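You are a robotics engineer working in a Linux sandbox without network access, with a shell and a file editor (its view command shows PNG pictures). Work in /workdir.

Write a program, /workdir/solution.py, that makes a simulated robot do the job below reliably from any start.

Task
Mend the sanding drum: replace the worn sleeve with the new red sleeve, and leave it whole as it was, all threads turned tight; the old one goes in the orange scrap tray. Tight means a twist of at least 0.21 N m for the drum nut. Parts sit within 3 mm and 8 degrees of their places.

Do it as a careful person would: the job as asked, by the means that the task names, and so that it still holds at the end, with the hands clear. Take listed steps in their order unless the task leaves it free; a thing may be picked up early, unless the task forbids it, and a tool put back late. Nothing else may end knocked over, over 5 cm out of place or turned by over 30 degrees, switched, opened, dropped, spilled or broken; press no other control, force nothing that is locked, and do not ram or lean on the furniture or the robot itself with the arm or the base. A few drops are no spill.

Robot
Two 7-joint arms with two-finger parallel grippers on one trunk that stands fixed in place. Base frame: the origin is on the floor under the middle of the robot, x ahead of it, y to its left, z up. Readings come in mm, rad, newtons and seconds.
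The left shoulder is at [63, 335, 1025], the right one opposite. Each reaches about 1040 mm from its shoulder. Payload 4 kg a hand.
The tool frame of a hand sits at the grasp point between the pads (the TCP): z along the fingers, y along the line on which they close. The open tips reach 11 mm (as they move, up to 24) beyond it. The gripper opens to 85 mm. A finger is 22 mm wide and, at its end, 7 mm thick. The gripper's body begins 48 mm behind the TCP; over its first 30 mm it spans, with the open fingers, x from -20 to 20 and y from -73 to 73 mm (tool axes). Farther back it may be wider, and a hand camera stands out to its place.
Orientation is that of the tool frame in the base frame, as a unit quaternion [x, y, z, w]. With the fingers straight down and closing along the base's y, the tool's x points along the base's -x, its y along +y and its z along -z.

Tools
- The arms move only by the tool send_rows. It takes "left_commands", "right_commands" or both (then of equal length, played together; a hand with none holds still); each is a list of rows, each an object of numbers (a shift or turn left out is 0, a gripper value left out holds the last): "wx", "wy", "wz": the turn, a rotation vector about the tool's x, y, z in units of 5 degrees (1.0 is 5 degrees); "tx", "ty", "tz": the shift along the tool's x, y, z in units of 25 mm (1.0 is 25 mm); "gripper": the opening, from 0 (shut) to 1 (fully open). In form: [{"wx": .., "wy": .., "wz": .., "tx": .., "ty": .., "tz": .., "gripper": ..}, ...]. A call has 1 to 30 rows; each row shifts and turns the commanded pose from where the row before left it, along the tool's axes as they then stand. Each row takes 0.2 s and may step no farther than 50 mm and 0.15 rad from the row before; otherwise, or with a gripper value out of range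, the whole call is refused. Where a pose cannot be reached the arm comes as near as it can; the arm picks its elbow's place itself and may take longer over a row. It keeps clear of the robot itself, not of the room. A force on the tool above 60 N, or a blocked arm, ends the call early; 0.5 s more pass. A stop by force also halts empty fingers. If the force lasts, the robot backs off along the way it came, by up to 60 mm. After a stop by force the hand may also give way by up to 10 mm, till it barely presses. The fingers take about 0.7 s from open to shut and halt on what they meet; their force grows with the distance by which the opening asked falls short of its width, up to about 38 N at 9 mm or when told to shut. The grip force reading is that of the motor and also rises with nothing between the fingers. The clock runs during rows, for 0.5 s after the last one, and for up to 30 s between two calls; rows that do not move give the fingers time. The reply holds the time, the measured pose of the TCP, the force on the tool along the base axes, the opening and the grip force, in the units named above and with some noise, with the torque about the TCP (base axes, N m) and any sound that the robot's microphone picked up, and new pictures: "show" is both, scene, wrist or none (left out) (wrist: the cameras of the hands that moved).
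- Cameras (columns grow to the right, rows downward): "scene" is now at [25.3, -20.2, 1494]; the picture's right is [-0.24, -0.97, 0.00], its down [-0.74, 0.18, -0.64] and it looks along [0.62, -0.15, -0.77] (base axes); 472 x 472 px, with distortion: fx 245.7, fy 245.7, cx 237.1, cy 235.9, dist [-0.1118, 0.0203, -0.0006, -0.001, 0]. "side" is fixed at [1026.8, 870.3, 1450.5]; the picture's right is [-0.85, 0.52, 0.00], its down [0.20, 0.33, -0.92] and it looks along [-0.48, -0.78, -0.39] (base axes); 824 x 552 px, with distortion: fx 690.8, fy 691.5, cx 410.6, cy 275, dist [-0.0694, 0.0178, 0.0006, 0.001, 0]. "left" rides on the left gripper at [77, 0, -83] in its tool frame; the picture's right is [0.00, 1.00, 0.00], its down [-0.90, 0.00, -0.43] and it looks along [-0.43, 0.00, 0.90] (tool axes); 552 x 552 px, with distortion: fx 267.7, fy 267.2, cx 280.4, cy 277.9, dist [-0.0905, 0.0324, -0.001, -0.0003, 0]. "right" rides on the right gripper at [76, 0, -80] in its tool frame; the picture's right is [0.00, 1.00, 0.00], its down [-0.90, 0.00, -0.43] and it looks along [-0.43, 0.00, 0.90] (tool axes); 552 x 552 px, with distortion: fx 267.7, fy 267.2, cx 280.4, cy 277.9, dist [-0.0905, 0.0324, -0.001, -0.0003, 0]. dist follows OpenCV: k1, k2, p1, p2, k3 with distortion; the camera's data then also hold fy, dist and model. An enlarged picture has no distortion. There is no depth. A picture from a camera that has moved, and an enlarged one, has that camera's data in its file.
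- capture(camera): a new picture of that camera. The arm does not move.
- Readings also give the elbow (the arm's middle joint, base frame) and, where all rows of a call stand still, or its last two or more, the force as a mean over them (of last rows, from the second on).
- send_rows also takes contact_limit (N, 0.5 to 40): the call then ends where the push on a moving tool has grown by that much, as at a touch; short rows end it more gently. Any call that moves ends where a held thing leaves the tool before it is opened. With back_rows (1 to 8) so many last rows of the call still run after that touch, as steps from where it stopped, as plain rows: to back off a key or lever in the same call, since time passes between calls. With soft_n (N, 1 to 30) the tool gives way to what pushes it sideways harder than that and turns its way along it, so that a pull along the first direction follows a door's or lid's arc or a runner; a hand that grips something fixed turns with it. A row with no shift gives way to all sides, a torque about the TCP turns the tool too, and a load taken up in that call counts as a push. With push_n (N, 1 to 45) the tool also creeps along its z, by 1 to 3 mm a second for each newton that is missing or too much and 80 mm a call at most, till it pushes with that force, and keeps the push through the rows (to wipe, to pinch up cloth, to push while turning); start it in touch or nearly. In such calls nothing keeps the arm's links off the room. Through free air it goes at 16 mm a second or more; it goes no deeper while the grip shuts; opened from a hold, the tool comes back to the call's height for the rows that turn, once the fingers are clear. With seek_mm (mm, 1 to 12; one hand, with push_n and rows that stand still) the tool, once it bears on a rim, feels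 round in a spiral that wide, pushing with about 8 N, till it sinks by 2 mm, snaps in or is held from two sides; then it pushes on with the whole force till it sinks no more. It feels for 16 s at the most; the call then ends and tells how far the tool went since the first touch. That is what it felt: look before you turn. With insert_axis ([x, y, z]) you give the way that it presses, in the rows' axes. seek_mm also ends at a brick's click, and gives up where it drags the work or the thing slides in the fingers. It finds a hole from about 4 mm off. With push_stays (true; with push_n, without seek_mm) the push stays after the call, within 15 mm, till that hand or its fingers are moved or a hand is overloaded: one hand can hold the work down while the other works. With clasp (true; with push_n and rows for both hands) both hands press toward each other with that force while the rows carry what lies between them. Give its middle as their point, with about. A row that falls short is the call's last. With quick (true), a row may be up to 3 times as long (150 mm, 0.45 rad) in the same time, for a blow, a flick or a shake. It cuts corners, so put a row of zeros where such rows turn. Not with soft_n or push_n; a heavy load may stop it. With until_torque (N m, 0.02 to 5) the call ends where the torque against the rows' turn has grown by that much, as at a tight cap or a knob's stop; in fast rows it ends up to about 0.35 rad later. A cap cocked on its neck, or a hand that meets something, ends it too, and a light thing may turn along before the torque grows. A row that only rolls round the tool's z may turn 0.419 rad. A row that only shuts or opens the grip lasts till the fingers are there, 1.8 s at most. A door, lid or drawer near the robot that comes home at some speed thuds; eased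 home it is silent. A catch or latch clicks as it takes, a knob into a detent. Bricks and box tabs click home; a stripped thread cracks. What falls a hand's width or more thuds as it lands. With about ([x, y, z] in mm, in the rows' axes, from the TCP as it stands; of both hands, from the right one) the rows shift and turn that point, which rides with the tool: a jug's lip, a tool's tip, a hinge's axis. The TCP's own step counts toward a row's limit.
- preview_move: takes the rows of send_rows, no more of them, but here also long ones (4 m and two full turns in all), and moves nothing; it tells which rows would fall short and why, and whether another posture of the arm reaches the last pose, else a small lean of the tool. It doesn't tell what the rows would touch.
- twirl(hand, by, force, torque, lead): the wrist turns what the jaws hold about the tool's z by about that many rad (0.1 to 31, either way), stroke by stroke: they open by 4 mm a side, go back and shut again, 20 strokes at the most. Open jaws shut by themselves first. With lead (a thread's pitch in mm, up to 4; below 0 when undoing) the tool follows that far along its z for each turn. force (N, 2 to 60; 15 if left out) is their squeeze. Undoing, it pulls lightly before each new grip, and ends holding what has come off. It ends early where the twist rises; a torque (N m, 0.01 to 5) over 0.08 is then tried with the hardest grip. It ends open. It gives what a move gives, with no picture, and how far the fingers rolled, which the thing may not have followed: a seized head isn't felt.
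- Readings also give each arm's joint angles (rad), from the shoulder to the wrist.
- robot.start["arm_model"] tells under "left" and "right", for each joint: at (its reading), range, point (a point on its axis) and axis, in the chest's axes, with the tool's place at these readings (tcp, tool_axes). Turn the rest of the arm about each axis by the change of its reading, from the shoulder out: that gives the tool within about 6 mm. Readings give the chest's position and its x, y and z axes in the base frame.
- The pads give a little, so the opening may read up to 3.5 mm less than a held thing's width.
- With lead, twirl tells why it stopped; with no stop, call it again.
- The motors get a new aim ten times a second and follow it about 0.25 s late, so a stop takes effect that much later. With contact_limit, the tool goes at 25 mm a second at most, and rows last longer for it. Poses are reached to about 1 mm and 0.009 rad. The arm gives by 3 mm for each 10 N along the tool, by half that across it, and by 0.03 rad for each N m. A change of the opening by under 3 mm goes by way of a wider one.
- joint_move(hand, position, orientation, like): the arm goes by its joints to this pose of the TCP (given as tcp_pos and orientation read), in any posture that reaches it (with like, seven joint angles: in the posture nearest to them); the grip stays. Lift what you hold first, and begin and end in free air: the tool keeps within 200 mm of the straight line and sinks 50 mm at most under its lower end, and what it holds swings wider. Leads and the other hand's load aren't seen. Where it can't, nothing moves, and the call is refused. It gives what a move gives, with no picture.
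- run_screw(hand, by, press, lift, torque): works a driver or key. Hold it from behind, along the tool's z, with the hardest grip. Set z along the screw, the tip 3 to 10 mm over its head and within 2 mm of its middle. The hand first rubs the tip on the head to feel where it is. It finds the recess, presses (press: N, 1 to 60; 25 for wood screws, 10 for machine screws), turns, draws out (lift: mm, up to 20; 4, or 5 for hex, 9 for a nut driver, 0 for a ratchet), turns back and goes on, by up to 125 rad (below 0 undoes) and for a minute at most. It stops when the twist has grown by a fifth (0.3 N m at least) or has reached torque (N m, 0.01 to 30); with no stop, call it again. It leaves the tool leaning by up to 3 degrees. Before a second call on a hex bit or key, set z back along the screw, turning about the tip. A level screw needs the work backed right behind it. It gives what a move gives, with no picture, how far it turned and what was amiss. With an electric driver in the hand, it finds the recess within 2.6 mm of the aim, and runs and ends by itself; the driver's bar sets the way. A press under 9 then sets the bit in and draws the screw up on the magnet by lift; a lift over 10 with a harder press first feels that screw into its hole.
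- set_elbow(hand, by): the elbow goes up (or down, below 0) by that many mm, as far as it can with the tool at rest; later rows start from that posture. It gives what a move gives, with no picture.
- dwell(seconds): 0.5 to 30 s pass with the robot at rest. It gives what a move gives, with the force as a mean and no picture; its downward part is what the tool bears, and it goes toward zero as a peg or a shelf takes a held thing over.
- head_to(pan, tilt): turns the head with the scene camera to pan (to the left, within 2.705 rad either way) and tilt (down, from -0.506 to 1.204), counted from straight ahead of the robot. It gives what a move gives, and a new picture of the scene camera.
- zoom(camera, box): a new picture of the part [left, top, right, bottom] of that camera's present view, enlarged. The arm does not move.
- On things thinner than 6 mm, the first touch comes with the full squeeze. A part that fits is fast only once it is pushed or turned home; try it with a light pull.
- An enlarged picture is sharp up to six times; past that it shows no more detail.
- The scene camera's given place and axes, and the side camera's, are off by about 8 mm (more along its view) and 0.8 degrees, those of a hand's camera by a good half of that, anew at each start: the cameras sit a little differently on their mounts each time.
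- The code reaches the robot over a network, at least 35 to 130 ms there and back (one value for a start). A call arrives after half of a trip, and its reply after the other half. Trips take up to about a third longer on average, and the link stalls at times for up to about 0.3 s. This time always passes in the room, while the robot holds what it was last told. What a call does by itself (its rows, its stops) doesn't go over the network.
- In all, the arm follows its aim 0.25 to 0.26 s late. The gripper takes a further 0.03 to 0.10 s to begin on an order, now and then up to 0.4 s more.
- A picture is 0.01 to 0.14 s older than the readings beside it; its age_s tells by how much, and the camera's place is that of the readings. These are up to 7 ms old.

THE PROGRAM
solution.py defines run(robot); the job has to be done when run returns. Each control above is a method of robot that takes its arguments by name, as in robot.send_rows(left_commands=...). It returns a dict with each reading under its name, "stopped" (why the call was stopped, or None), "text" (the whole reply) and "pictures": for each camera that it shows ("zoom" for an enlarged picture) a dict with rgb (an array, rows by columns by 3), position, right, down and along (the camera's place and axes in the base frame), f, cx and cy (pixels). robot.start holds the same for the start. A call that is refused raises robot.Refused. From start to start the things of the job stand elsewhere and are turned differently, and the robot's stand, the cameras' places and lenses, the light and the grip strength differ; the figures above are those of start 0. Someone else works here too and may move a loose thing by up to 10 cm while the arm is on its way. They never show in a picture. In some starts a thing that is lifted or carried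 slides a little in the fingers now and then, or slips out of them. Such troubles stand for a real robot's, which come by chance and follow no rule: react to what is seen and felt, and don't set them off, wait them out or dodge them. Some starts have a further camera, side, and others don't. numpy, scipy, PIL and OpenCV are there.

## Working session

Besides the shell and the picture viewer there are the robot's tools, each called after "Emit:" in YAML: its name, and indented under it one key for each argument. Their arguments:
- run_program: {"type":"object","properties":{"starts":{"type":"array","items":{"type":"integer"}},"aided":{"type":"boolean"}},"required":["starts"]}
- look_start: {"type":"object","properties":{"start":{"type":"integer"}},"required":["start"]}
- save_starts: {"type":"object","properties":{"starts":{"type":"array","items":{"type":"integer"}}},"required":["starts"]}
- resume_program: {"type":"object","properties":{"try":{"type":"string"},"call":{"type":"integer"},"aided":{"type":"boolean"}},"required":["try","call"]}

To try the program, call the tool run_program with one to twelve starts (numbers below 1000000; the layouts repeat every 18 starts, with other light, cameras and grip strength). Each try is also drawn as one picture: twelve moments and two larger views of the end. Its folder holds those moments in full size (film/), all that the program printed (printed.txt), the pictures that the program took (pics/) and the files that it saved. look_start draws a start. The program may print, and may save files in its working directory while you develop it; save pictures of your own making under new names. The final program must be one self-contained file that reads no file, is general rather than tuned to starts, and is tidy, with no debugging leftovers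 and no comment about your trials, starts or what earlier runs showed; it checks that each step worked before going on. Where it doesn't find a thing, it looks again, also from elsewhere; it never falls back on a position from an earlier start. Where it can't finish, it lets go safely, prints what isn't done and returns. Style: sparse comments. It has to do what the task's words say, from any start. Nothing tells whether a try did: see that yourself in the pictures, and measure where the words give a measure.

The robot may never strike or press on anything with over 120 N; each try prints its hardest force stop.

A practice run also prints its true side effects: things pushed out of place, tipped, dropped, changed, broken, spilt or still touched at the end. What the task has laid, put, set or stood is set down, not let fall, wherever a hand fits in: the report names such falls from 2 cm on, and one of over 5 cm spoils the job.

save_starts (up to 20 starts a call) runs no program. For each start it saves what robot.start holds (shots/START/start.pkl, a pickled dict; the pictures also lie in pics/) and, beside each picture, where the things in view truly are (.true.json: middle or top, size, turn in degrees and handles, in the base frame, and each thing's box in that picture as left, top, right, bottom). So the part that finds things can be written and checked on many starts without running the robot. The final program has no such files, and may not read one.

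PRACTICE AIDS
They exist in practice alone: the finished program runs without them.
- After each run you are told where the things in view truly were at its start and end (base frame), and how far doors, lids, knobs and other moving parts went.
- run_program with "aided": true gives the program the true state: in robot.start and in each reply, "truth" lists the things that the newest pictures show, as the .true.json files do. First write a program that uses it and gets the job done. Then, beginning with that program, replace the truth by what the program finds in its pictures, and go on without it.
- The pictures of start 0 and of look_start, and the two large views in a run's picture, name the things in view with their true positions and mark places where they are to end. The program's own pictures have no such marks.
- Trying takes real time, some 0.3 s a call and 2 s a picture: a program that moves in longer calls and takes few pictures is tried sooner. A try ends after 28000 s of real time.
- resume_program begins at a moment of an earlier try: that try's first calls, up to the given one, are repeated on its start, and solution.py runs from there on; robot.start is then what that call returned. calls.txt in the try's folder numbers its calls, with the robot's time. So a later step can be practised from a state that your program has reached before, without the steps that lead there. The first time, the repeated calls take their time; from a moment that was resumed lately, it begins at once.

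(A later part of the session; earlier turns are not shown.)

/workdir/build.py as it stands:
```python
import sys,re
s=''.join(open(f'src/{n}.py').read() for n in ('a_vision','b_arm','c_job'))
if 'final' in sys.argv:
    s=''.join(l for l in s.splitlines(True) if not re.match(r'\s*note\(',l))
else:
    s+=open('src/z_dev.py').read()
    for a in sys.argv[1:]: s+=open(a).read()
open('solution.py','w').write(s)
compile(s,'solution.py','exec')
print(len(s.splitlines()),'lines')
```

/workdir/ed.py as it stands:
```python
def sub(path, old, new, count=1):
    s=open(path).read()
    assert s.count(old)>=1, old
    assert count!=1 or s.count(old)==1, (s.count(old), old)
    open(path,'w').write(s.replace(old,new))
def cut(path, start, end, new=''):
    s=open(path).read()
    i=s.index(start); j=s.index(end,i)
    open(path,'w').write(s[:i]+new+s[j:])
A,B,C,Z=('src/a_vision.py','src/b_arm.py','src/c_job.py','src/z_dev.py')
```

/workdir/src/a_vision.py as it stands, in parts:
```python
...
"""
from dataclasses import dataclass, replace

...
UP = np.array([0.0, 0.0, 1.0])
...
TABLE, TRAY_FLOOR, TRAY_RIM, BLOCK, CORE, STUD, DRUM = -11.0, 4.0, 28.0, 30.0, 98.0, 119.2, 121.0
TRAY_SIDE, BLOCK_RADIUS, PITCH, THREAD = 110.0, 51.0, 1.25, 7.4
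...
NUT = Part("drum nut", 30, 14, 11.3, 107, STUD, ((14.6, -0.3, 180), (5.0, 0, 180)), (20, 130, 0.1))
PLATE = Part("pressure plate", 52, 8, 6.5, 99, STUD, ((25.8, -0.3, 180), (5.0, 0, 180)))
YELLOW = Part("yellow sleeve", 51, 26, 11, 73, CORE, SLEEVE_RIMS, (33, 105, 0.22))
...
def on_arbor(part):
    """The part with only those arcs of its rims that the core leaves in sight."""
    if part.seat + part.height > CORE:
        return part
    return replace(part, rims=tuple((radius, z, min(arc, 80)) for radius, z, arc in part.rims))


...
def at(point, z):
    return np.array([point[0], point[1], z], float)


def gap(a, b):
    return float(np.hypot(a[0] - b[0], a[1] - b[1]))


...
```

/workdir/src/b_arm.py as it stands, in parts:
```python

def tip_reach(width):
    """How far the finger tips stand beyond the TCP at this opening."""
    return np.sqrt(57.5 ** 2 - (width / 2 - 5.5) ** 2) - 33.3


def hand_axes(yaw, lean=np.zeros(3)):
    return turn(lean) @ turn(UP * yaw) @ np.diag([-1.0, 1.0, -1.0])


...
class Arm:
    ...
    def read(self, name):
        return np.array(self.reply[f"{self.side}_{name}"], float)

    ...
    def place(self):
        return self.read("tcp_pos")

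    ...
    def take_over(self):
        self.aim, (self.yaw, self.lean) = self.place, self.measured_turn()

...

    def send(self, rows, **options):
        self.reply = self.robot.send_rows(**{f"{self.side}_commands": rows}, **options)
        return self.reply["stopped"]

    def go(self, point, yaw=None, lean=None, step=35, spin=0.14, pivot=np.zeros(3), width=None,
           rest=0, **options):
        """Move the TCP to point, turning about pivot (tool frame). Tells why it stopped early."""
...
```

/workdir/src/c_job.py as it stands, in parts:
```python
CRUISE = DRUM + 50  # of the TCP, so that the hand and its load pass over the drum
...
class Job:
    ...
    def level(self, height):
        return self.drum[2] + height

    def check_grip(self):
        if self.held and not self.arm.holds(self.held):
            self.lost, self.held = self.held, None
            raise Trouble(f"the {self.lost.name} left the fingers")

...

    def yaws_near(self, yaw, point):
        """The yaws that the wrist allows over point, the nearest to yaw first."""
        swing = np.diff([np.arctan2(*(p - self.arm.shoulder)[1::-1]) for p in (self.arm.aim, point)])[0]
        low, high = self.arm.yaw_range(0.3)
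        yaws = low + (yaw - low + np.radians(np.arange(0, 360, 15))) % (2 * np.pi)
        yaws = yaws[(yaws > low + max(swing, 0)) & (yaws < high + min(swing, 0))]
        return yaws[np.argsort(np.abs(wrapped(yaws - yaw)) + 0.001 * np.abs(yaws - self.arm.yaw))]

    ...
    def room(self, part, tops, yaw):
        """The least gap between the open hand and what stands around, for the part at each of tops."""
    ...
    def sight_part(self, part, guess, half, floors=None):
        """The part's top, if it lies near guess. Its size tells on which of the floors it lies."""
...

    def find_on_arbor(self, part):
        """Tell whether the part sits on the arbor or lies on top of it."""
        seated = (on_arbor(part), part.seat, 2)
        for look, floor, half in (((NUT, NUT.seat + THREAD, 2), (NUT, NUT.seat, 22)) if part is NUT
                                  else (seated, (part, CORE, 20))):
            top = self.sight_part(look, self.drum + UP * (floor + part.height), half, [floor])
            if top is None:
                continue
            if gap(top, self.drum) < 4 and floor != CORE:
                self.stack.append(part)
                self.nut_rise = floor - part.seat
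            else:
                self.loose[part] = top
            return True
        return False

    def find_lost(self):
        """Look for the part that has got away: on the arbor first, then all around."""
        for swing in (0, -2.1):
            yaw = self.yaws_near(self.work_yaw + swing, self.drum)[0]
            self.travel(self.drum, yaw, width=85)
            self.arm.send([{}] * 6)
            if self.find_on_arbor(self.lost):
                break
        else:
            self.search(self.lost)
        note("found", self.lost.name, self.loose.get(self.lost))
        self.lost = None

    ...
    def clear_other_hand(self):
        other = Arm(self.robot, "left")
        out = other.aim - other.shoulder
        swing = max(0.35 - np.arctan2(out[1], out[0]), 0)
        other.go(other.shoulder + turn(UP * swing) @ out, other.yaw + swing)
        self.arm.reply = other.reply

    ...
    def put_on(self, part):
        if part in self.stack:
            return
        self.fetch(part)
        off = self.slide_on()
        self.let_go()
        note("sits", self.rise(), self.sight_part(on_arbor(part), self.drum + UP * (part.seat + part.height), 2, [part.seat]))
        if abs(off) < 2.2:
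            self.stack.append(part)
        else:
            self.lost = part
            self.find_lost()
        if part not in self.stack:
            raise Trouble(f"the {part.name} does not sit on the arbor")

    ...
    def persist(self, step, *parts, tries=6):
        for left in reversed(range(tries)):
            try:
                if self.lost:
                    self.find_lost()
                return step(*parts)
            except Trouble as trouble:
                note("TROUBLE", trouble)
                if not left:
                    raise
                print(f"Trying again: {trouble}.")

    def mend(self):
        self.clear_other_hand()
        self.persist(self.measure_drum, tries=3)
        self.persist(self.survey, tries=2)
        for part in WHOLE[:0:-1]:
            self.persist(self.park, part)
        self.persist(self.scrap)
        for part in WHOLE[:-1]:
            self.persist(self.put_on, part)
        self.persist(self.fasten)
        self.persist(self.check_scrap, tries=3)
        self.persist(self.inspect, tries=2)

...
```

```bash
cd /workdir && python - <<'EOF'
from ed import *
sub(B,'''

def tip_reach(width):''','''

ROOMY_POSTURE = [0.5, 0.6, -0.2, 0.7, 0.1, 1.9, 2.5]


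def tip_reach(width):''')
sub(B,'''    def send(self, rows''','''    def cramped(self):
        angles = self.read("joint angles")
        return angles[1] < 0 or np.abs(angles[[0, 2, 4]]).max() > 2.6

    def unwind(self, point):
        """Go to point by the joints, into a posture that leaves them room."""
        upright = Rotation.from_matrix(hand_axes(0.0)).as_quat().tolist()
        with suppress(self.robot.Refused):
            self.reply = self.robot.joint_move(hand=self.side, position=point.tolist(),
                                               orientation=upright, like=ROOMY_POSTURE)
        self.take_over()

    def send(self, rows''')
sub(A,'from dataclasses import','from contextlib import suppress\nfrom dataclasses import')
sub(C,'''    def yaws_near(self''','''    def unwind(self):
        arm = self.arm
        if self.drum is not None:
            arm.go(at(arm.aim, self.level(CRUISE + 100)), step=20)
        if self.drum is None or arm.place[2] > self.level(CRUISE + 70):
            arm.unwind(at((450, -100), arm.place[2]))
        self.check_grip()

    def yaws_near(self''')
sub(C,'''                if self.lost:
                    self.find_lost()
''','''                if self.arm.cramped():
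                    self.unwind()
                if self.lost:
                    self.find_lost()
''')
sub(C,'''        self.clear_other_hand()
        self.persist(self.measure''','''        self.clear_other_hand()
        self.unwind()
        self.persist(self.measure''')
EOF
python build.py; grep -n "TROUBLE" runs/018_start31/log.txt; awk '/TROUBLE the parting/{p=NR} {l[NR]=$0} END{for(i=p-6;i<p+30;i++)print l[i]}' runs/018_start31/log.txt | cut -c1-200;  awk '/TROUBLE the pressure/{p=NR} {l[NR]=$0} END{for(i=p-6;i<p+30;i++)print l[i]}' runs/018_start31/log.txt | cut -c1-200
```

```text
1295 lines
272:[201 359s] >> TROUBLE the parting ring left the fingers
361:[256 436s] >> TROUBLE the pressure plate is not where it was
[197 351s] send_rows 4r {'contact_limit': 5} [438.3, 90.8, 830.6] F[-0.4, 0.3, 0.1] M[-0.02, 0.0, -0.01] w68.2 g0.1 q7 -1.426  
[198 353s] send_rows 1r  [438.3, 90.7, 830.8] F[0.3, 0.3, -0.2] M[0.03, 0.02, -0.01] w53.7 g37.5 q7 -1.424  
[198 353s] >> grip parting ring [-0.49  0.38 -0.39] 53.7 [ 0.3  0.3 -0.2]
[199 354s] send_rows 2r  [438.8, 91.4, 842.8] F[0.3, -0.3, 0.1] M[0.02, 0.0, 0.01] w53.7 g37.8 q7 -1.435  
[200 356s] send_rows 7r  [439.4, 91.0, 981.8] F[-0.5, -0.1, -0.2] M[0.0, -0.02, 0.0] w53.7 g37.9 q7 -1.529  
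[201 359s] send_rows 11r  [433.0, 22.0, 981.4] F[0.6, -0.1, -0.5] M[0.05, 0.0, 0.0] w0.1 g30.5 q7 -2.344 stopped in row 10 (right hand): the held thing left the tool; the commanded pose is now th ['he
[201 359s] >> TROUBLE the parting ring left the fingers
[202 360s] send_rows 3r  [405.3, -21.7, 980.6] F[-0.1, -0.1, -0.2] M[0.03, -0.02, -0.02] w85.2 g0.1 q7 -2.515  
[203 362s] send_rows 6r  [405.3, -21.5, 980.3] F[-0.2, -0.3, 1.1] M[0.01, 0.02, 0.01] w85.2 g0.0 q7 -2.515  
[204 362s] zoom 
[204 362s] >> sight parting ring 65 [404.79 -20.84 882.96] 0.654 1.476
[205 362s] zoom 
[205 362s] >> sight parting ring 98.000 [400.48 -31.27 915.96] 0.485 0.690
[206 369s] send_rows 28r  [404.8, -21.3, 981.2] F[-0.5, -0.3, -0.5] M[0.03, -0.01, -0.01] w85.2 g0.1 q7 0.7  
[207 370s] send_rows 6r  [404.7, -21.3, 981.0] F[-0.8, -0.6, -0.1] M[-0.05, 0.0, -0.01] w85.2 g0.0 q7 0.7  
[208 370s] zoom 
[208 370s] >> sight parting ring 65 [404.8  -19.37 882.96] 0.785 7.098
[209 370s] zoom 
[209 370s] >> sight parting ring 98.000 [408.47 -10.92 915.96] 0.456 0.326
[210 375s] send_rows 15r  [364.7, -21.3, 1061.0] F[-0.4, -0.1, -1.1] M[0.01, -0.01, -0.04] w85.2 g0.0 q7 2.33  
[211 375s] capture 
[212 375s] zoom 
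[212 375s] >> sight parting ring 0.000 [436.02  55.48 817.96] 0.937 1.324
[212 375s] >> sight parting ring -11.000 [440.2   57.8  806.96] 0.495 12.305
[212 375s] >> found parting ring [436.02  55.48 817.96]
[213 380s] send_rows 16r  [435.9, 53.9, 980.9] F[-0.1, -0.3, 0.6] M[-0.02, -0.02, 0.03] w68.6 g0.2 q7 0.412  
[214 380s] zoom 
[214 380s] >> sight parting ring 0.000 [435.79  55.96 817.96] 0.964 1.002
[214 380s] >> sight parting ring -11.000 [438.76  54.28 806.96] 0.549 3.985
[215 382s] send_rows 5r  [435.7, 55.0, 868.9] F[-0.4, 0.5, -0.7] M[0.0, 0.01, 0.01] w68.6 g0.1 q7 0.456  
[216 382s] zoom 
[216 382s] >> sight parting ring 0.000 [435.47  55.73 817.96] 0.851 0.636
[216 382s] >> sight parting ring -11.000 [434.21  52.71 806.96] 0.656 0.979
[217 383s] send_rows 1r  [435.1, 55.9, 842.8] F[0.1, -0.4, 1.0] M[-0.01, 0.01, 0.0] w68.6 g0.1 q7 0.463  
[218 385s] send_rows 3r {'contact_limit': 5} [435.3, 56.4, 831.0] F[-0.3, 0.4, 0.3] M[0.0, -0.02, -0.02] w68.6 g0.0 q7 0.482  
[219 386s] send_rows 1r  [435.4, 56.4, 831.1] F[0.1, 1.1, -0.5] M[0.02, -0.03, 0.01] w53.3 g37.5 q7 0.483  
[254 434s] >> sight pressure plate 0.000 [312.06 -40.13 817.96] 0.974 0.688
[254 434s] >> sight pressure plate -11.000 [314.91 -38.97 806.96] 0.562 8.259
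[255 436s] send_rows 5r  [312.5, -42.0, 869.2] F[-1.1, -0.3, 0.2] M[0.03, -0.01, 0.02] w66.2 g0.1 q7 2.436  
[256 436s] zoom 
[256 436s] >> sight pressure plate 0.000 [309.23 -37.24 817.96] 0.220 0.136
[256 436s] >> sight pressure plate -11.000 [324.81 -31.54 806.96] 0.273 0.536
[256 436s] >> TROUBLE the pressure plate is not where it was
[257 438s] send_rows 4r  [313.1, -41.4, 981.3] F[0.4, -0.1, -0.1] M[0.01, -0.03, 0.02] w66.2 g0.1 q7 2.484  
[258 440s] send_rows 4r  [405.7, -21.1, 980.6] F[0.0, 0.0, -0.4] M[-0.01, 0.01, 0.05] w85.3 g0.0 q7 2.606  
[259 441s] send_rows 6r  [405.3, -21.0, 980.7] F[0.8, 0.4, -0.6] M[-0.02, 0.0, -0.01] w85.3 g0.0 q7 2.604  
[260 441s] zoom 
[260 441s] >> sight pressure plate 99 [402.73 -22.17 916.96] 0.645 0.804
[261 441s] zoom 
[261 441s] >> sight pressure plate 98.000 [396.07 -27.03 915.96] 0.619 0.778
[262 446s] send_rows 16r  [405.3, -21.2, 980.6] F[0.3, -0.3, -0.1] M[-0.01, -0.05, 0.02] w85.3 g0.1 q7 0.682  
[263 448s] send_rows 6r  [405.2, -21.2, 980.7] F[-0.4, -0.2, -0.5] M[0.0, 0.02, 0.0] w85.3 g0.0 q7 0.684  
[264 448s] zoom 
[264 448s] >> sight pressure plate 99 [406.27 -17.81 916.96] 0.636 0.885
[265 448s] zoom 
[265 448s] >> sight pressure plate 98.000 [409.8  -11.12 915.96] 0.600 0.451
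[266 452s] send_rows 15r  [365.1, -21.8, 1061.4] F[0.7, 0.1, -0.1] M[-0.01, 0.0, -0.04] w85.3 g0.1 q7 2.328  
[267 452s] capture 
[268 452s] zoom 
[268 452s] >> sight pressure plate 0.000 [311.31  14.91 817.96] 0.872 3.261
[268 452s] >> sight pressure plate -11.000 [312.18  15.81 806.96] 0.533 7.697
[268 452s] >> found pressure plate [311.31  14.91 817.96]
[269 454s] send_rows 4r  [311.8, 13.6, 979.1] F[-0.1, -0.2, 0.6] M[0.01, 0.0, 0.0] w66.2 g0.1 q7 2.161  
[270 454s] zoom 
[270 454s] >> sight pressure plate 0.000 [311.22  14.5  817.96] 0.967 0.758
[270 454s] >> sight pressure plate -11.000 [314.22  14.96 806.96] 0.526 8.290
[271 456s] send_rows 5r  [311.9, 13.0, 867.4] F[-0.5, -1.1, 0.8] M[-0.01, -0.02, 0.01] w66.2 g0.1 q7 2.145  
[272 456s] zoom 
[272 456s] >> sight pressure plate 0.000 [310.76  14.58 817.96] 0.902 1.163
[272 456s] >> sight pressure plate -11.000 [314.74  14.76 806.96] 0.398 1.751
[273 458s] send_rows 1r  [310.5, 14.8, 841.6] F[0.8, 0.0, -0.1] M[0.01, 0.01, -0.03] w66.2 g0.0 q7 2.128  
[274 459s] send_rows 3r {'contact_limit': 5} [310.9, 14.5, 832.2] F[0.3, -0.5, 0.0] M[0.0, 0.0, 0.03] w66.2 g0.0 q7 2.124  
```

```bash
cd /workdir && python - <<'EOF'
from ed import *
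cut(C,'    def find_on_arbor(self','    def find_lost(','''    def sight_on_arbor(self, part, foot, half):
        return self.sight_part(part, self.drum + UP * (foot + part.height), half, [foot])

    def find_on_arbor(self, part):
        """Tell whether the part sits on the arbor or lies on top of it."""
        if part is NUT:
            looks = (NUT, NUT.seat + THREAD, 2), (NUT, NUT.seat, 22)
        elif part is PLATE:
            looks = [(PLATE, PLATE.seat, 2)] if self.sight_on_arbor(YELLOW, YELLOW.seat, 2) is None else []
        else:
            looks = (on_arbor(part), part.seat, 2), (part, CORE, 20)
        for look, foot, half in looks:
            top = self.sight_on_arbor(look, foot, half)
            if top is None:
                continue
            if gap(top, self.drum) < 4 and foot != CORE:
                self.stack.append(part)
                self.nut_rise = foot - part.seat
            else:
                self.loose[part] = top
            return True
        return False

''')
sub(C,'''self.sight_part(on_arbor(part), self.drum + UP * (part.seat + part.height), 2, [part.seat]))''','''self.sight_on_arbor(on_arbor(part), part.seat, 2), part is PLATE and self.sight_on_arbor(YELLOW, YELLOW.seat, 2))''')
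EOF
cat > summ.py <<'EOF'
import sys,re
for run in sys.argv[1:]:
    log=open(run+'/log.txt').read()
    g=lambda p:re.findall(p,log)
    print(run[5:],'| tw',[(a,b[-10:],c) for a,b,c in g(r'>> twirl (\S+) (.*) (\S+)\n')],'| insp',[(a,re.findall(r'\(([\d.]{1,4})',b)) for a,b in g(r'>> inspect \[.*?\] (\S+) (.*)')],
      '| sits',''.join('n' if 'None None' in s else 'y' for s in g(r'>> sits (.*)')),'| over',[a for a in g(r'>> over (\S+)') if a!='0'],
      '| seat',[float(z) for z in g(r'>> seated .*? \[\s*\S+\s+\S+\s+(\S+?)\s*\]') if abs(float(z))>1.2],'| down',[float(z) for z in g(r'>> set down .*? \[\s*\S+\s+\S+\s+(\S+?)\s*\]') if abs(float(z))>1.5],
      '| minmatch',min([float(m) for m in g(r'>> arbor \[.*?\] (\S+)')] or [0]),g(r'\[(\d+) \d+s\] >> TROUBLE (.{0,50})'))
EOF
python build.py; python summ.py runs/018_*
```

```text
1302 lines
018_start25 | tw [('0.304', ' asked for', '3.526')] | insp [('0.843', ['1.0', '1.0', '1.0'])] | sits yyyy | over [] | seat [] | down [] | minmatch 0.853 []
018_start28 | tw [('0.304', ' asked for', '3.072')] | insp [('0.790', ['1.0', '1.0', '1.0'])] | sits yyyy | over [] | seat [9.5, -6.9] | down [] | minmatch 0.784 []
018_start31 | tw [('0.304', ' asked for', '3.526')] | insp [('0.777', ['1.0', '0.40', '1.0'])] | sits yyyy | over [] | seat [] | down [] | minmatch 0.776 [('201', 'the parting ring left the fingers'), ('256', 'the pressure plate is not where it was')]
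018_start32 | tw [('0.304', ' asked for', '3.473')] | insp [('0.899', ['1.0', '0.92', '1.0'])] | sits yyyy | over [] | seat [] | down [] | minmatch 0.902 []
018_start33 | tw [] | insp [] | sits  | over [] | seat [] | down [] | minmatch 0 [('2', 'a move ended early: stopped in row 9 (right hand):'), ('3', 'a move ended early: fell short'), ('4', 'a move ended early: fell short')]
018_start34 | tw [('0.304', ' asked for', '0.838')] | insp [('0.969', ['1.0', '1.0', '1.0'])] | sits yyyy | over [] | seat [1.6] | down [-2.8] | minmatch 0.952 []
018_start35 | tw [('0.304', ' asked for', '2.862')] | insp [('0.943', ['1.0', '1.0', '1.0'])] | sits yyyy | over [] | seat [] | down [] | minmatch 0.932 []
018_start36 | tw [('0.304', ' asked for', '2.740')] | insp [('0.912', ['1.0', '1.0', '1.0'])] | sits yyyy | over [] | seat [28.5] | down [] | minmatch 0.902 []
```

Emit:
run_program:
  starts: [111,106,37,38,39,40,41,42,44,45,47,48]

```text
start 111: the program ran to its end; ended at 577 s after 314 calls; force stops 0; side effects: none; picture: runs/021_start111/film.png
truly, at the start (base frame, mm): new red sleeve middle [449.0, -128.0, 823.0], turned 159.0 degrees; blue parting ring middle [548.0, -117.0, 879.0], turned 135.0 degrees; yellow sleeve middle [548.0, -117.0, 896.0], turned 135.0 degrees; pressure plate middle [548.0, -117.0, 913.0], turned 135.0 degrees; drum nut middle [548.0, -117.0, 924.0], turned 135.0 degrees; worn sleeve middle [548.0, -117.0, 862.0], turned 135.0 degrees; scrap top [643.0, -212.0, 814.0], turned 135.0 degrees; drum arbor middle [548.0, -117.0, 870.0], turned 135.0 degrees; wooden mallet middle [728.0, 247.0, 829.0], turned -139.0 degrees; drum repair board middle [527.0, -138.0, 819.0], turned 135.0 degrees; hilt button middle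 [718.0, -10.0, 839.0], slid to -0.0 (shut 0.0, open 2.0); orange scrap tray middle [643.0, -212.0, 824.0], turned 135.0 degrees; prop hilt middle [756.0, -44.0, 818.0], turned 138.0 degrees; paste wax tin lid middle [813.0, 49.0, 830.0], turned 135.0 degrees
truly, at the end (base frame, mm): new red sleeve middle [548.0, -118.0, 862.0], turned 159.0 degrees; blue parting ring middle [548.0, -118.0, 879.0], turned 121.0 degrees; yellow sleeve middle [547.0, -118.0, 896.0], turned 120.0 degrees; pressure plate middle [548.0, -119.0, 912.0], turned 147.0 degrees; drum nut middle [548.0, -118.0, 923.0], turned -2.0 degrees; worn sleeve middle [639.0, -220.0, 827.0], turned 121.0 degrees; scrap top [638.0, -219.0, 814.0], turned 132.0 degrees; drum arbor middle [548.0, -118.0, 870.0], turned 126.0 degrees; drum repair board middle [525.0, -138.0, 819.0], turned 131.0 degrees; orange scrap tray middle [638.0, -219.0, 824.0], turned 132.0 degrees; hilt button middle [718.0, -10.0, 839.0], slid to -0.0 (shut 0.0, open 2.0); prop hilt middle [756.0, -44.0, 818.0], turned 138.0 degrees; paste wax tin lid middle [813.0, 49.0, 830.0], turned 135.0 degrees; wooden mallet middle [728.0, 247.0, 829.0], turned -139.0 degrees; paste wax tin middle [813.0, 49.0, 816.0], turned 135.0 degrees
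truly, parts that move: hilt button slides from 0 (shut) to 2 (open) mm: -0 at the start, -0 to -0 on the way, -0 at the end
The drum is mended.
calls 314 time 577.0

start 106: the program ran to its end; ended at 595 s after 315 calls; force stops 0; side effects: none; picture: runs/021_start106/film.png
truly, at the start (base frame, mm): new red sleeve middle [447.0, -13.0, 823.0], turned -38.0 degrees; blue parting ring middle [513.0, -81.0, 879.0], turned 135.0 degrees; yellow sleeve middle [513.0, -81.0, 896.0], turned 135.0 degrees; pressure plate middle [513.0, -81.0, 913.0], turned 135.0 degrees; drum nut middle [513.0, -81.0, 924.0], turned 135.0 degrees; worn sleeve middle [513.0, -81.0, 862.0], turned 135.0 degrees; scrap top [608.0, -177.0, 814.0], turned 135.0 degrees; drum arbor middle [513.0, -81.0, 870.0], turned 135.0 degrees; orange scrap tray middle [608.0, -177.0, 824.0], turned 135.0 degrees; drum repair board middle [491.0, -103.0, 819.0], turned 135.0 degrees
truly, at the end (base frame, mm): new red sleeve middle [515.0, -80.0, 862.0], turned -29.0 degrees; blue parting ring middle [514.0, -80.0, 879.0], turned 117.0 degrees; yellow sleeve middle [514.0, -80.0, 896.0], turned 115.0 degrees; pressure plate middle [514.0, -80.0, 912.0], turned 112.0 degrees; drum nut middle [515.0, -80.0, 923.0], turned -6.0 degrees; worn sleeve middle [600.0, -185.0, 827.0], turned 120.0 degrees; scrap top [601.0, -185.0, 814.0], turned 129.0 degrees; drum arbor middle [514.0, -80.0, 870.0], turned 122.0 degrees; drum repair board middle [491.0, -99.0, 819.0], turned 128.0 degrees; orange scrap tray middle [601.0, -185.0, 824.0], turned 129.0 degrees; hilt button middle [683.0, 25.0, 839.0], slid to -0.0 (shut 0.0, open 2.0); prop hilt middle [721.0, -9.0, 818.0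], turned 138.0 degrees; paste wax tin lid middle [778.0, 85.0, 830.0], turned 135.0 degrees; wooden mallet middle [693.0, 283.0, 829.0], turned -139.0 degrees; paste wax tin middle [778.0, 85.0, 816.0], turned 135.0 degrees
truly, parts that move: hilt button slides from 0 (shut) to 2 (open) mm: -0 at the start, -0 to -0 on the way, -0 at the end
The drum is mended.
calls 315 time 595.2

start 37: the program ran to its end; ended at 349 s after 189 calls; force stops 0; side effects: none; picture: runs/021_start37/film.png
truly, at the start (base frame, mm): new red sleeve middle [530.0, -97.0, 823.0], turned 168.0 degrees; blue parting ring middle [619.0, -46.0, 879.0], turned 135.0 degrees; yellow sleeve middle [619.0, -46.0, 896.0], turned 135.0 degrees; pressure plate middle [619.0, -46.0, 913.0], turned 135.0 degrees; drum nut middle [619.0, -46.0, 924.0], turned 135.0 degrees; worn sleeve middle [619.0, -46.0, 862.0], turned 135.0 degrees; scrap top [714.0, -141.0, 814.0], turned 135.0 degrees; drum arbor middle [619.0, -46.0, 870.0], turned 135.0 degrees; drum repair board middle [598.0, -67.0, 819.0], turned 135.0 degrees; wooden mallet middle [799.0, 318.0, 829.0], turned -139.0 degrees; hilt button middle [789.0, 60.0, 839.0], slid to -0.0 (shut 0.0, open 2.0)
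truly, at the end (base frame, mm): new red sleeve middle [530.0, -97.0, 823.0], turned 168.0 degrees; blue parting ring middle [530.0, 85.0, 814.0], turned 122.0 degrees; yellow sleeve middle [446.0, -6.0, 823.0], turned 137.0 degrees; pressure plate middle [600.0, -161.0, 814.0], turned 123.0 degrees; drum nut middle [637.0, -208.0, 817.0], turned 160.0 degrees; worn sleeve middle [727.0, -122.0, 827.0], turned 136.0 degrees; scrap top [714.0, -142.0, 814.0], turned 135.0 degrees; orange scrap tray middle [714.0, -142.0, 824.0], turned 135.0 degrees; drum arbor middle [619.0, -46.0, 870.0], turned 135.0 degrees; drum repair board middle [597.0, -67.0, 819.0], turned 135.0 degrees; hilt button middle [789.0, 60.0, 839.0], slid to -0.0 (shut 0.0, open 2.0); prop hilt middle [827.0, 26.0, 818.0], turned 138.0 degrees; paste wax tin lid middle [884.0, 120.0, 830.0], turned 135.0 degrees; paste wax tin middle [884.0, 120.0, 816.0], turned 135.0 degrees; wood screw middle [1046.0, 30.0, 805.0], turned -132.0 degrees; wood screw middle [1059.0, 44.0, 805.0], turned 30.0 degrees
truly, parts that move: hilt button slides from 0 (shut) to 2 (open) mm: -0 at the start, -0 to -0 on the way, -0 at the end
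Trying again: a move ended early: fell short.
Trying again: the drum nut left the fingers.
Trying again: a move ended early: fell short.
Trying again: a move ended early: fell short.
Trying again: a move ended early: fell short.
Trying again: a move ended early: fell short.
Trying again: a move ended early: fell short.
Stopped: a move ended early: fell short.
Stopped: a move ended early: fell short.
Not done: the worn sleeve is not in the tray; the drum is not seen whole with the red sleeve; the nut is not tightened.
calls 189 time 348.5

start 38: the program ran to its end; ended at 594 s after 319 calls; force stops 0; side effects: none; picture: runs/021_start38/film.png
truly, at the start (base frame, mm): new red sleeve middle [448.0, 172.0, 823.0], turned 109.0 degrees; blue parting ring middle [513.0, 60.0, 879.0], turned 135.0 degrees; yellow sleeve middle [513.0, 60.0, 896.0], turned 135.0 degrees; pressure plate middle [513.0, 60.0, 913.0], turned 135.0 degrees; drum nut middle [513.0, 60.0, 924.0], turned 135.0 degrees; worn sleeve middle [513.0, 60.0, 862.0], turned 135.0 degrees; scrap top [608.0, -35.0, 814.0], turned 135.0 degrees; drum arbor middle [513.0, 60.0, 870.0], turned 135.0 degrees; drum repair board middle [491.0, 39.0, 819.0], turned 135.0 degrees; orange scrap tray middle [608.0, -35.0, 824.0], turned 135.0 degrees; hilt button middle [683.0, 167.0, 839.0], slid to -0.0 (shut 0.0, open 2.0)
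truly, at the end (base frame, mm): new red sleeve middle [513.0, 60.0, 862.0], turned 96.0 degrees; blue parting ring middle [512.0, 60.0, 879.0], turned 123.0 degrees; yellow sleeve middle [513.0, 61.0, 896.0], turned 121.0 degrees; pressure plate middle [512.0, 61.0, 912.0], turned 118.0 degrees; drum nut middle [512.0, 61.0, 923.0], turned 150.0 degrees; worn sleeve middle [605.0, -41.0, 827.0], turned 151.0 degrees; scrap top [604.0, -39.0, 814.0], turned 132.0 degrees; drum arbor middle [512.0, 61.0, 870.0], turned 126.0 degrees; drum repair board middle [490.0, 41.0, 819.0], turned 132.0 degrees; orange scrap tray middle [604.0, -39.0, 824.0], turned 132.0 degrees; hilt button middle [683.0, 167.0, 839.0], slid to -0.0 (shut 0.0, open 2.0); prop hilt middle [721.0, 132.0, 818.0], turned 138.0 degrees; paste wax tin lid middle [778.0, 226.0, 830.0], turned 135.0 degrees; wooden mallet middle [693.0, 424.0, 829.0], turned -139.0 degrees; paste wax tin middle [778.0, 226.0, 816.0], turned 135.0 degrees
truly, parts that move: hilt button slides from 0 (shut) to 2 (open) mm: -0 at the start, -0 to -0 on the way, -0 at the end
The drum is mended.
calls 319 time 594.4

start 39: the program ran to its end; ended at 642 s after 351 calls; force stops 0; side effects: none; picture: runs/021_start39/film.png
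truly, at the start (base frame, mm): new red sleeve middle [449.0, -128.0, 823.0], turned 159.0 degrees; blue parting ring middle [548.0, -117.0, 879.0], turned 135.0 degrees; yellow sleeve middle [548.0, -117.0, 896.0], turned 135.0 degrees; pressure plate middle [548.0, -117.0, 913.0], turned 135.0 degrees; drum nut middle [548.0, -117.0, 924.0], turned 135.0 degrees; worn sleeve middle [548.0, -117.0, 862.0], turned 135.0 degrees; scrap top [643.0, -212.0, 814.0], turned 135.0 degrees; drum arbor middle [548.0, -117.0, 870.0], turned 135.0 degrees; drum repair board middle [527.0, -138.0, 819.0], turned 135.0 degrees; orange scrap tray middle [643.0, -212.0, 824.0], turned 135.0 degrees; wooden mallet middle [728.0, 247.0, 829.0], turned -139.0 degrees; hilt button middle [718.0, -10.0, 839.0], slid to -0.0 (shut 0.0, open 2.0)
truly, at the end (base frame, mm): new red sleeve middle [545.0, -117.0, 862.0], turned 145.0 degrees; blue parting ring middle [545.0, -116.0, 879.0], turned 120.0 degrees; yellow sleeve middle [545.0, -117.0, 896.0], turned -106.0 degrees; pressure plate middle [545.0, -116.0, 912.0], turned 39.0 degrees; drum nut middle [545.0, -116.0, 923.0], turned -97.0 degrees; worn sleeve middle [632.0, -220.0, 827.0], turned 118.0 degrees; scrap top [632.0, -221.0, 814.0], turned 130.0 degrees; drum arbor middle [545.0, -116.0, 870.0], turned 125.0 degrees; drum repair board middle [521.0, -135.0, 819.0], turned 129.0 degrees; orange scrap tray middle [632.0, -221.0, 824.0], turned 130.0 degrees; hilt button middle [718.0, -10.0, 839.0], slid to -0.0 (shut 0.0, open 2.0); prop hilt middle [756.0, -44.0, 818.0], turned 138.0 degrees; paste wax tin lid middle [813.0, 49.0, 830.0], turned 135.0 degrees; wooden mallet middle [728.0, 247.0, 829.0], turned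 -139.0 degrees; paste wax tin middle [813.0, 49.0, 816.0], turned 135.0 degrees
truly, parts that move: hilt button slides from 0 (shut) to 2 (open) mm: -0 at the start, -0 to -0 on the way, -0 at the end
Trying again: the drum nut left the fingers.
The drum is mended.
calls 351 time 641.6

start 40: the program ran to its end; ended at 618 s after 321 calls; force stops 0; side effects: none; picture: runs/021_start40/film.png
truly, at the start (base frame, mm): new red sleeve middle [554.0, 69.0, 823.0], turned 164.0 degrees; blue parting ring middle [654.0, -11.0, 879.0], turned 135.0 degrees; yellow sleeve middle [654.0, -11.0, 896.0], turned 135.0 degrees; pressure plate middle [654.0, -11.0, 913.0], turned 135.0 degrees; drum nut middle [654.0, -11.0, 924.0], turned 135.0 degrees; worn sleeve middle [654.0, -11.0, 862.0], turned 135.0 degrees; scrap top [750.0, -106.0, 814.0], turned 135.0 degrees; drum arbor middle [654.0, -11.0, 870.0], turned 135.0 degrees; drum repair board middle [633.0, -32.0, 819.0], turned 135.0 degrees; orange scrap tray middle [750.0, -106.0, 824.0], turned 135.0 degrees
truly, at the end (base frame, mm): new red sleeve middle [655.0, -10.0, 862.0], turned 151.0 degrees; blue parting ring middle [655.0, -10.0, 879.0], turned 82.0 degrees; yellow sleeve middle [655.0, -10.0, 896.0], turned 140.0 degrees; pressure plate middle [655.0, -10.0, 912.0], turned 139.0 degrees; drum nut middle [654.0, -10.0, 923.0], turned 157.0 degrees; worn sleeve middle [750.0, -107.0, 827.0], turned 155.0 degrees; scrap top [748.0, -107.0, 814.0], turned 134.0 degrees; drum arbor middle [654.0, -10.0, 870.0], turned 128.0 degrees; drum repair board middle [633.0, -31.0, 819.0], turned 134.0 degrees; orange scrap tray middle [748.0, -107.0, 824.0], turned 134.0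 degrees; hilt button middle [824.0, 96.0, 839.0], slid to -0.0 (shut 0.0, open 2.0); prop hilt middle [862.0, 62.0, 818.0], turned 138.0 degrees; paste wax tin lid middle [919.0, 156.0, 830.0], turned 135.0 degrees; wooden mallet middle [834.0, 354.0, 829.0], turned -139.0 degrees; paste wax tin middle [919.0, 156.0, 816.0], turned 135.0 degrees
truly, parts that move: hilt button slides from 0 (shut) to 2 (open) mm: -0 at the start, -0 to -0 on the way, -0 at the end
The drum is mended.
calls 321 time 617.5

start 41: the program ran to its end; ended at 597 s after 321 calls; force stops 0; side effects: none; picture: runs/021_start41/film.png
truly, at the start (base frame, mm): new red sleeve middle [370.0, 19.0, 823.0], turned -119.0 degrees; blue parting ring middle [513.0, -81.0, 879.0], turned 135.0 degrees; yellow sleeve middle [513.0, -81.0, 896.0], turned 135.0 degrees; pressure plate middle [513.0, -81.0, 913.0], turned 135.0 degrees; drum nut middle [513.0, -81.0, 924.0], turned 135.0 degrees; worn sleeve middle [513.0, -81.0, 862.0], turned 135.0 degrees; scrap top [608.0, -177.0, 814.0], turned 135.0 degrees; drum arbor middle [513.0, -81.0, 870.0], turned 135.0 degrees; wooden mallet middle [693.0, 283.0, 829.0], turned -139.0 degrees; hilt button middle [683.0, 25.0, 839.0], slid to -0.0 (shut 0.0, open 2.0); drum repair board middle [491.0, -103.0, 819.0], turned 135.0 degrees; orange scrap tray middle [608.0, -177.0, 824.0], turned 135.0 degrees; prop hilt middle [721.0, -9.0, 818.0], turned 138.0 degrees; paste wax tin lid middle [778.0, 85.0, 830.0], turned 135.0 degrees
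truly, at the end (base frame, mm): new red sleeve middle [512.0, -80.0, 862.0], turned -134.0 degrees; blue parting ring middle [512.0, -81.0, 879.0], turned 121.0 degrees; yellow sleeve middle [512.0, -80.0, 896.0], turned 119.0 degrees; pressure plate middle [513.0, -81.0, 912.0], turned 132.0 degrees; drum nut middle [512.0, -80.0, 923.0], turned -2.0 degrees; worn sleeve middle [599.0, -186.0, 827.0], turned 119.0 degrees; scrap top [599.0, -184.0, 814.0], turned 130.0 degrees; drum arbor middle [512.0, -80.0, 870.0], turned 124.0 degrees; drum repair board middle [489.0, -99.0, 819.0], turned 129.0 degrees; orange scrap tray middle [599.0, -184.0, 824.0], turned 130.0 degrees; hilt button middle [683.0, 25.0, 839.0], slid to -0.0 (shut 0.0, open 2.0); prop hilt middle [721.0, -9.0, 818.0], turned 138.0 degrees; wooden mallet middle [693.0, 283.0, 829.0], turned -139.0 degrees; paste wax tin lid middle [778.0, 85.0, 830.0], turned 135.0 degrees; paste wax tin middle [778.0, 85.0, 816.0], turned 135.0 degrees
truly, parts that move: hilt button slides from 0 (shut) to 2 (open) mm: -0 at the start, -0 to -0 on the way, -0 at the end
The drum is mended.
calls 321 time 596.8

start 42: the program ran to its end; ended at 631 s after 344 calls; force stops 0; side effects: none; picture: runs/021_start42/film.png
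truly, at the start (base frame, mm): new red sleeve middle [441.0, -25.0, 823.0], turned -13.0 degrees; blue parting ring middle [548.0, -46.0, 879.0], turned 135.0 degrees; yellow sleeve middle [548.0, -46.0, 896.0], turned 135.0 degrees; pressure plate middle [548.0, -46.0, 913.0], turned 135.0 degrees; drum nut middle [548.0, -46.0, 924.0], turned 135.0 degrees; worn sleeve middle [548.0, -46.0, 862.0], turned 135.0 degrees; scrap top [643.0, -141.0, 814.0], turned 135.0 degrees; drum arbor middle [548.0, -46.0, 870.0], turned 135.0 degrees; drum repair board middle [527.0, -67.0, 819.0], turned 135.0 degrees; hilt button middle [718.0, 60.0, 839.0], slid to -0.0 (shut 0.0, open 2.0); wooden mallet middle [728.0, 318.0, 829.0], turned -139.0 degrees; orange scrap tray middle [643.0, -141.0, 824.0], turned 135.0 degrees; prop hilt middle [756.0, 26.0, 818.0], turned 138.0 degrees
truly, at the end (base frame, mm): new red sleeve middle [547.0, -45.0, 862.0], turned -8.0 degrees; blue parting ring middle [545.0, -46.0, 879.0], turned -97.0 degrees; yellow sleeve middle [546.0, -47.0, 896.0], turned 126.0 degrees; pressure plate middle [547.0, -45.0, 912.0], turned 125.0 degrees; drum nut middle [546.0, -46.0, 923.0], turned 164.0 degrees; worn sleeve middle [642.0, -142.0, 827.0], turned 125.0 degrees; scrap top [641.0, -142.0, 814.0], turned 135.0 degrees; drum arbor middle [546.0, -46.0, 870.0], turned 128.0 degrees; drum repair board middle [525.0, -67.0, 819.0], turned 135.0 degrees; orange scrap tray middle [641.0, -142.0, 824.0], turned 135.0 degrees; hilt button middle [718.0, 60.0, 839.0], slid to -0.0 (shut 0.0, open 2.0); prop hilt middle [756.0, 26.0, 818.0], turned 138.0 degrees; wooden mallet middle [728.0, 318.0, 829.0], turned -139.0 degrees; paste wax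 tin lid middle [813.0, 120.0, 830.0], turned 135.0 degrees; paste wax tin middle [813.0, 120.0, 816.0], turned 135.0 degrees
truly, parts that move: hilt button slides from 0 (shut) to 2 (open) mm: -0 at the start, -0 to -0 on the way, -0 at the end
Trying again: the drum nut left the fingers.
Stopped: a move ended early: fell short.
The drum is mended.
calls 344 time 630.8

start 44: the program ran to its end; ended at 622 s after 343 calls; force stops 0; side effects: none; picture: runs/021_start44/film.png
truly, at the start (base frame, mm): new red sleeve middle [439.0, 21.0, 823.0], turned -18.0 degrees; blue parting ring middle [477.0, 95.0, 879.0], turned 135.0 degrees; yellow sleeve middle [477.0, 95.0, 896.0], turned 135.0 degrees; pressure plate middle [477.0, 95.0, 913.0], turned 135.0 degrees; drum nut middle [477.0, 95.0, 924.0], turned 135.0 degrees; worn sleeve middle [477.0, 95.0, 862.0], turned 135.0 degrees; scrap top [573.0, 0.0, 814.0], turned 135.0 degrees; drum arbor middle [477.0, 95.0, 870.0], turned 135.0 degrees; drum repair board middle [456.0, 74.0, 819.0], turned 135.0 degrees; hilt button middle [648.0, 202.0, 839.0], slid to -0.0 (shut 0.0, open 2.0); orange scrap tray middle [573.0, 0.0, 824.0], turned 135.0 degrees; wooden mallet middle [658.0, 460.0, 829.0], turned -139.0 degrees; prop hilt middle [686.0, 168.0, 818.0], turned 138.0 degrees; paste wax tin lid middle [742.0, 262.0, 830.0], turned 135.0 degrees
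truly, at the end (base frame, mm): new red sleeve middle [477.0, 95.0, 862.0], turned -63.0 degrees; blue parting ring middle [477.0, 96.0, 879.0], turned 140.0 degrees; yellow sleeve middle [391.0, 233.0, 831.0], turned 155.0 degrees; pressure plate middle [390.0, 232.0, 814.0], turned 155.0 degrees; drum nut middle [487.0, -57.0, 817.0], turned 127.0 degrees; worn sleeve middle [573.0, 0.0, 827.0], turned 155.0 degrees; scrap top [573.0, 0.0, 814.0], turned 135.0 degrees; drum arbor middle [477.0, 96.0, 870.0], turned 137.0 degrees; drum repair board middle [456.0, 74.0, 819.0], turned 135.0 degrees; hilt button middle [648.0, 202.0, 839.0], slid to -0.0 (shut 0.0, open 2.0); wooden mallet middle [658.0, 460.0, 829.0], turned -139.0 degrees; orange scrap tray middle [573.0, 0.0, 824.0], turned 135.0 degrees; prop hilt middle [686.0, 168.0, 818.0], turned 138.0 degrees; paste wax tin lid middle [742.0, 262.0, 830.0], turned 135.0 degrees; paste wax tin middle [742.0, 262.0, 816.0], turned 135.0 degrees
truly, parts that move: hilt button slides from 0 (shut) to 2 (open) mm: -0 at the start, -0 to -0 on the way, -0 at the end
Trying again: the yellow sleeve is not where it was.
Trying again: the yellow sleeve is not where it was.
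Trying again: the yellow sleeve is not where it was.
Trying again: the yellow sleeve is not where it was.
Trying again: the yellow sleeve was not found.
Stopped: the yellow sleeve is not where it was.
Not done: the drum is not seen whole with the red sleeve; the nut is not tightened.
calls 343 time 621.5

start 45: the program ran to its end; ended at 768 s after 451 calls; force stops 0; side effects: none; picture: runs/021_start45/film.png
truly, at the start (base frame, mm): new red sleeve middle [435.0, 1.0, 823.0], turned -4.0 degrees; blue parting ring middle [583.0, -81.0, 879.0], turned 135.0 degrees; yellow sleeve middle [583.0, -81.0, 896.0], turned 135.0 degrees; pressure plate middle [583.0, -81.0, 913.0], turned 135.0 degrees; drum nut middle [583.0, -81.0, 924.0], turned 135.0 degrees; worn sleeve middle [583.0, -81.0, 862.0], turned 135.0 degrees; scrap top [679.0, -177.0, 814.0], turned 135.0 degrees; drum arbor middle [583.0, -81.0, 870.0], turned 135.0 degrees; drum repair board middle [562.0, -103.0, 819.0], turned 135.0 degrees; wooden mallet middle [764.0, 283.0, 829.0], turned -139.0 degrees; hilt button middle [754.0, 25.0, 839.0], slid to -0.0 (shut 0.0, open 2.0)
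truly, at the end (base frame, mm): new red sleeve middle [583.0, -80.0, 862.0], turned -2.0 degrees; blue parting ring middle [584.0, -81.0, 879.0], turned 153.0 degrees; yellow sleeve middle [583.0, -81.0, 896.0], turned 138.0 degrees; pressure plate middle [583.0, -81.0, 912.0], turned 137.0 degrees; drum nut middle [584.0, -81.0, 923.0], turned 22.0 degrees; worn sleeve middle [668.0, -181.0, 827.0], turned 103.0 degrees; scrap top [673.0, -183.0, 814.0], turned 131.0 degrees; drum arbor middle [584.0, -81.0, 870.0], turned 124.0 degrees; drum repair board middle [561.0, -100.0, 819.0], turned 130.0 degrees; orange scrap tray middle [673.0, -183.0, 824.0], turned 131.0 degrees; hilt button middle [754.0, 25.0, 839.0], slid to -0.0 (shut 0.0, open 2.0); prop hilt middle [792.0, -9.0, 818.0], turned 138.0 degrees; paste wax tin lid middle [849.0, 85.0, 830.0], turned 135.0 degrees; wooden mallet middle [764.0, 283.0, 829.0], turned -139.0 degrees; paste wax tin middle [849.0, 85.0, 816.0], turned 135.0 degrees
truly, parts that move: hilt button slides from 0 (shut) to 2 (open) mm: -0 at the start, -0 to -0 on the way, -0 at the end
Trying again: a move ended early: fell short.
Trying again: the parting ring is not where it was.
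Trying again: a move ended early: fell short.
Trying again: the pressure plate left the fingers.
Trying again: a move ended early: fell short.
Trying again: the drum nut does not go onto the arbor as it is held.
The drum is mended.
calls 451 time 767.5

start 47: the program ran to its end; ended at 718 s after 393 calls; force stops 0; side effects: none; picture: runs/021_start47/film.png
truly, at the start (base frame, mm): new red sleeve middle [360.0, 128.0, 823.0], turned -23.0 degrees; blue parting ring middle [405.0, -20.0, 879.0], turned 90.0 degrees; yellow sleeve middle [405.0, -20.0, 896.0], turned 90.0 degrees; pressure plate middle [405.0, -20.0, 913.0], turned 90.0 degrees; drum nut middle [405.0, -20.0, 924.0], turned 90.0 degrees; worn sleeve middle [405.0, -20.0, 862.0], turned 90.0 degrees; scrap top [405.0, -155.0, 814.0], turned 90.0 degrees; drum arbor middle [405.0, -20.0, 870.0], turned 90.0 degrees; orange scrap tray middle [405.0, -155.0, 824.0], turned 90.0 degrees; drum repair board middle [375.0, -20.0, 819.0], turned 90.0 degrees; hilt button middle [601.0, -65.0, 839.0], slid to -0.0 (shut 0.0, open 2.0); prop hilt middle [603.0, -116.0, 818.0], turned 93.0 degrees; wooden mallet middle [790.0, 110.0, 829.0], turned 176.0 degrees
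truly, at the end (base frame, mm): new red sleeve middle [402.0, -20.0, 862.0], turned -19.0 degrees; blue parting ring middle [402.0, -20.0, 879.0], turned 82.0 degrees; yellow sleeve middle [402.0, -20.0, 896.0], turned 95.0 degrees; pressure plate middle [402.0, -21.0, 912.0], turned 63.0 degrees; drum nut middle [402.0, -20.0, 923.0], turned 36.0 degrees; worn sleeve middle [396.0, -155.0, 827.0], turned 30.0 degrees; scrap top [394.0, -155.0, 814.0], turned 86.0 degrees; drum arbor middle [402.0, -20.0, 870.0], turned 85.0 degrees; drum repair board middle [373.0, -18.0, 819.0], turned 85.0 degrees; orange scrap tray middle [394.0, -155.0, 824.0], turned 86.0 degrees; hilt button middle [601.0, -65.0, 839.0], slid to -0.0 (shut 0.0, open 2.0); prop hilt middle [603.0, -116.0, 818.0], turned 93.0 degrees; paste wax tin lid middle [710.0, -90.0, 830.0], turned 90.0 degrees; paste wax tin middle [710.0, -90.0, 816.0], turned 90.0 degrees; wooden mallet middle [790.0, 110.0, 829.0], turned 176.0 degrees
truly, parts that move: hilt button slides from 0 (shut) to 2 (open) mm: -0 at the start, -0 to -0 on the way, -0 at the end; screw case lid turns from 0 (shut) to 115 (open) degrees: -0 at the start, -0 to -0 on the way, -0 at the end
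Trying again: the drum nut does not go onto the arbor as it is held.
Trying again: the drum nut is not where it was.
The drum is mended.
calls 393 time 718.0

start 48: the program ran to its end; ended at 639 s after 328 calls; force stops 0; side effects: none; picture: runs/021_start48/film.png
truly, at the start (base frame, mm): new red sleeve middle [485.0, 4.0, 823.0], turned 57.0 degrees; blue parting ring middle [513.0, -81.0, 879.0], turned 135.0 degrees; yellow sleeve middle [513.0, -81.0, 896.0], turned 135.0 degrees; pressure plate middle [513.0, -81.0, 913.0], turned 135.0 degrees; drum nut middle [513.0, -81.0, 924.0], turned 135.0 degrees; worn sleeve middle [513.0, -81.0, 862.0], turned 135.0 degrees; scrap top [608.0, -177.0, 814.0], turned 135.0 degrees; drum arbor middle [513.0, -81.0, 870.0], turned 135.0 degrees; drum repair board middle [491.0, -103.0, 819.0], turned 135.0 degrees; wooden mallet middle [693.0, 283.0, 829.0], turned -139.0 degrees; hilt button middle [683.0, 25.0, 839.0], slid to -0.0 (shut 0.0, open 2.0)
truly, at the end (base frame, mm): new red sleeve middle [512.0, -82.0, 862.0], turned 105.0 degrees; blue parting ring middle [513.0, -82.0, 879.0], turned 124.0 degrees; yellow sleeve middle [513.0, -81.0, 896.0], turned 122.0 degrees; pressure plate middle [514.0, -81.0, 912.0], turned 120.0 degrees; drum nut middle [513.0, -82.0, 923.0], turned -48.0 degrees; worn sleeve middle [605.0, -180.0, 827.0], turned 121.0 degrees; scrap top [605.0, -181.0, 814.0], turned 133.0 degrees; drum arbor middle [513.0, -82.0, 870.0], turned 127.0 degrees; drum repair board middle [491.0, -102.0, 819.0], turned 132.0 degrees; orange scrap tray middle [605.0, -181.0, 824.0], turned 133.0 degrees; hilt button middle [683.0, 25.0, 839.0], slid to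 -0.0 (shut 0.0, open 2.0); prop hilt middle [721.0, -9.0, 818.0], turned 138.0 degrees; paste wax tin lid middle [778.0, 85.0, 830.0], turned 135.0 degrees; wooden mallet middle [693.0, 283.0, 829.0], turned -139.0 degrees; paste wax tin middle [778.0, 85.0, 816.0], turned 135.0 degrees
truly, parts that move: hilt button slides from 0 (shut) to 2 (open) mm: -0 at the start, -0 to -0 on the way, -0 at the end
The drum is mended.
calls 328 time 639.0
```

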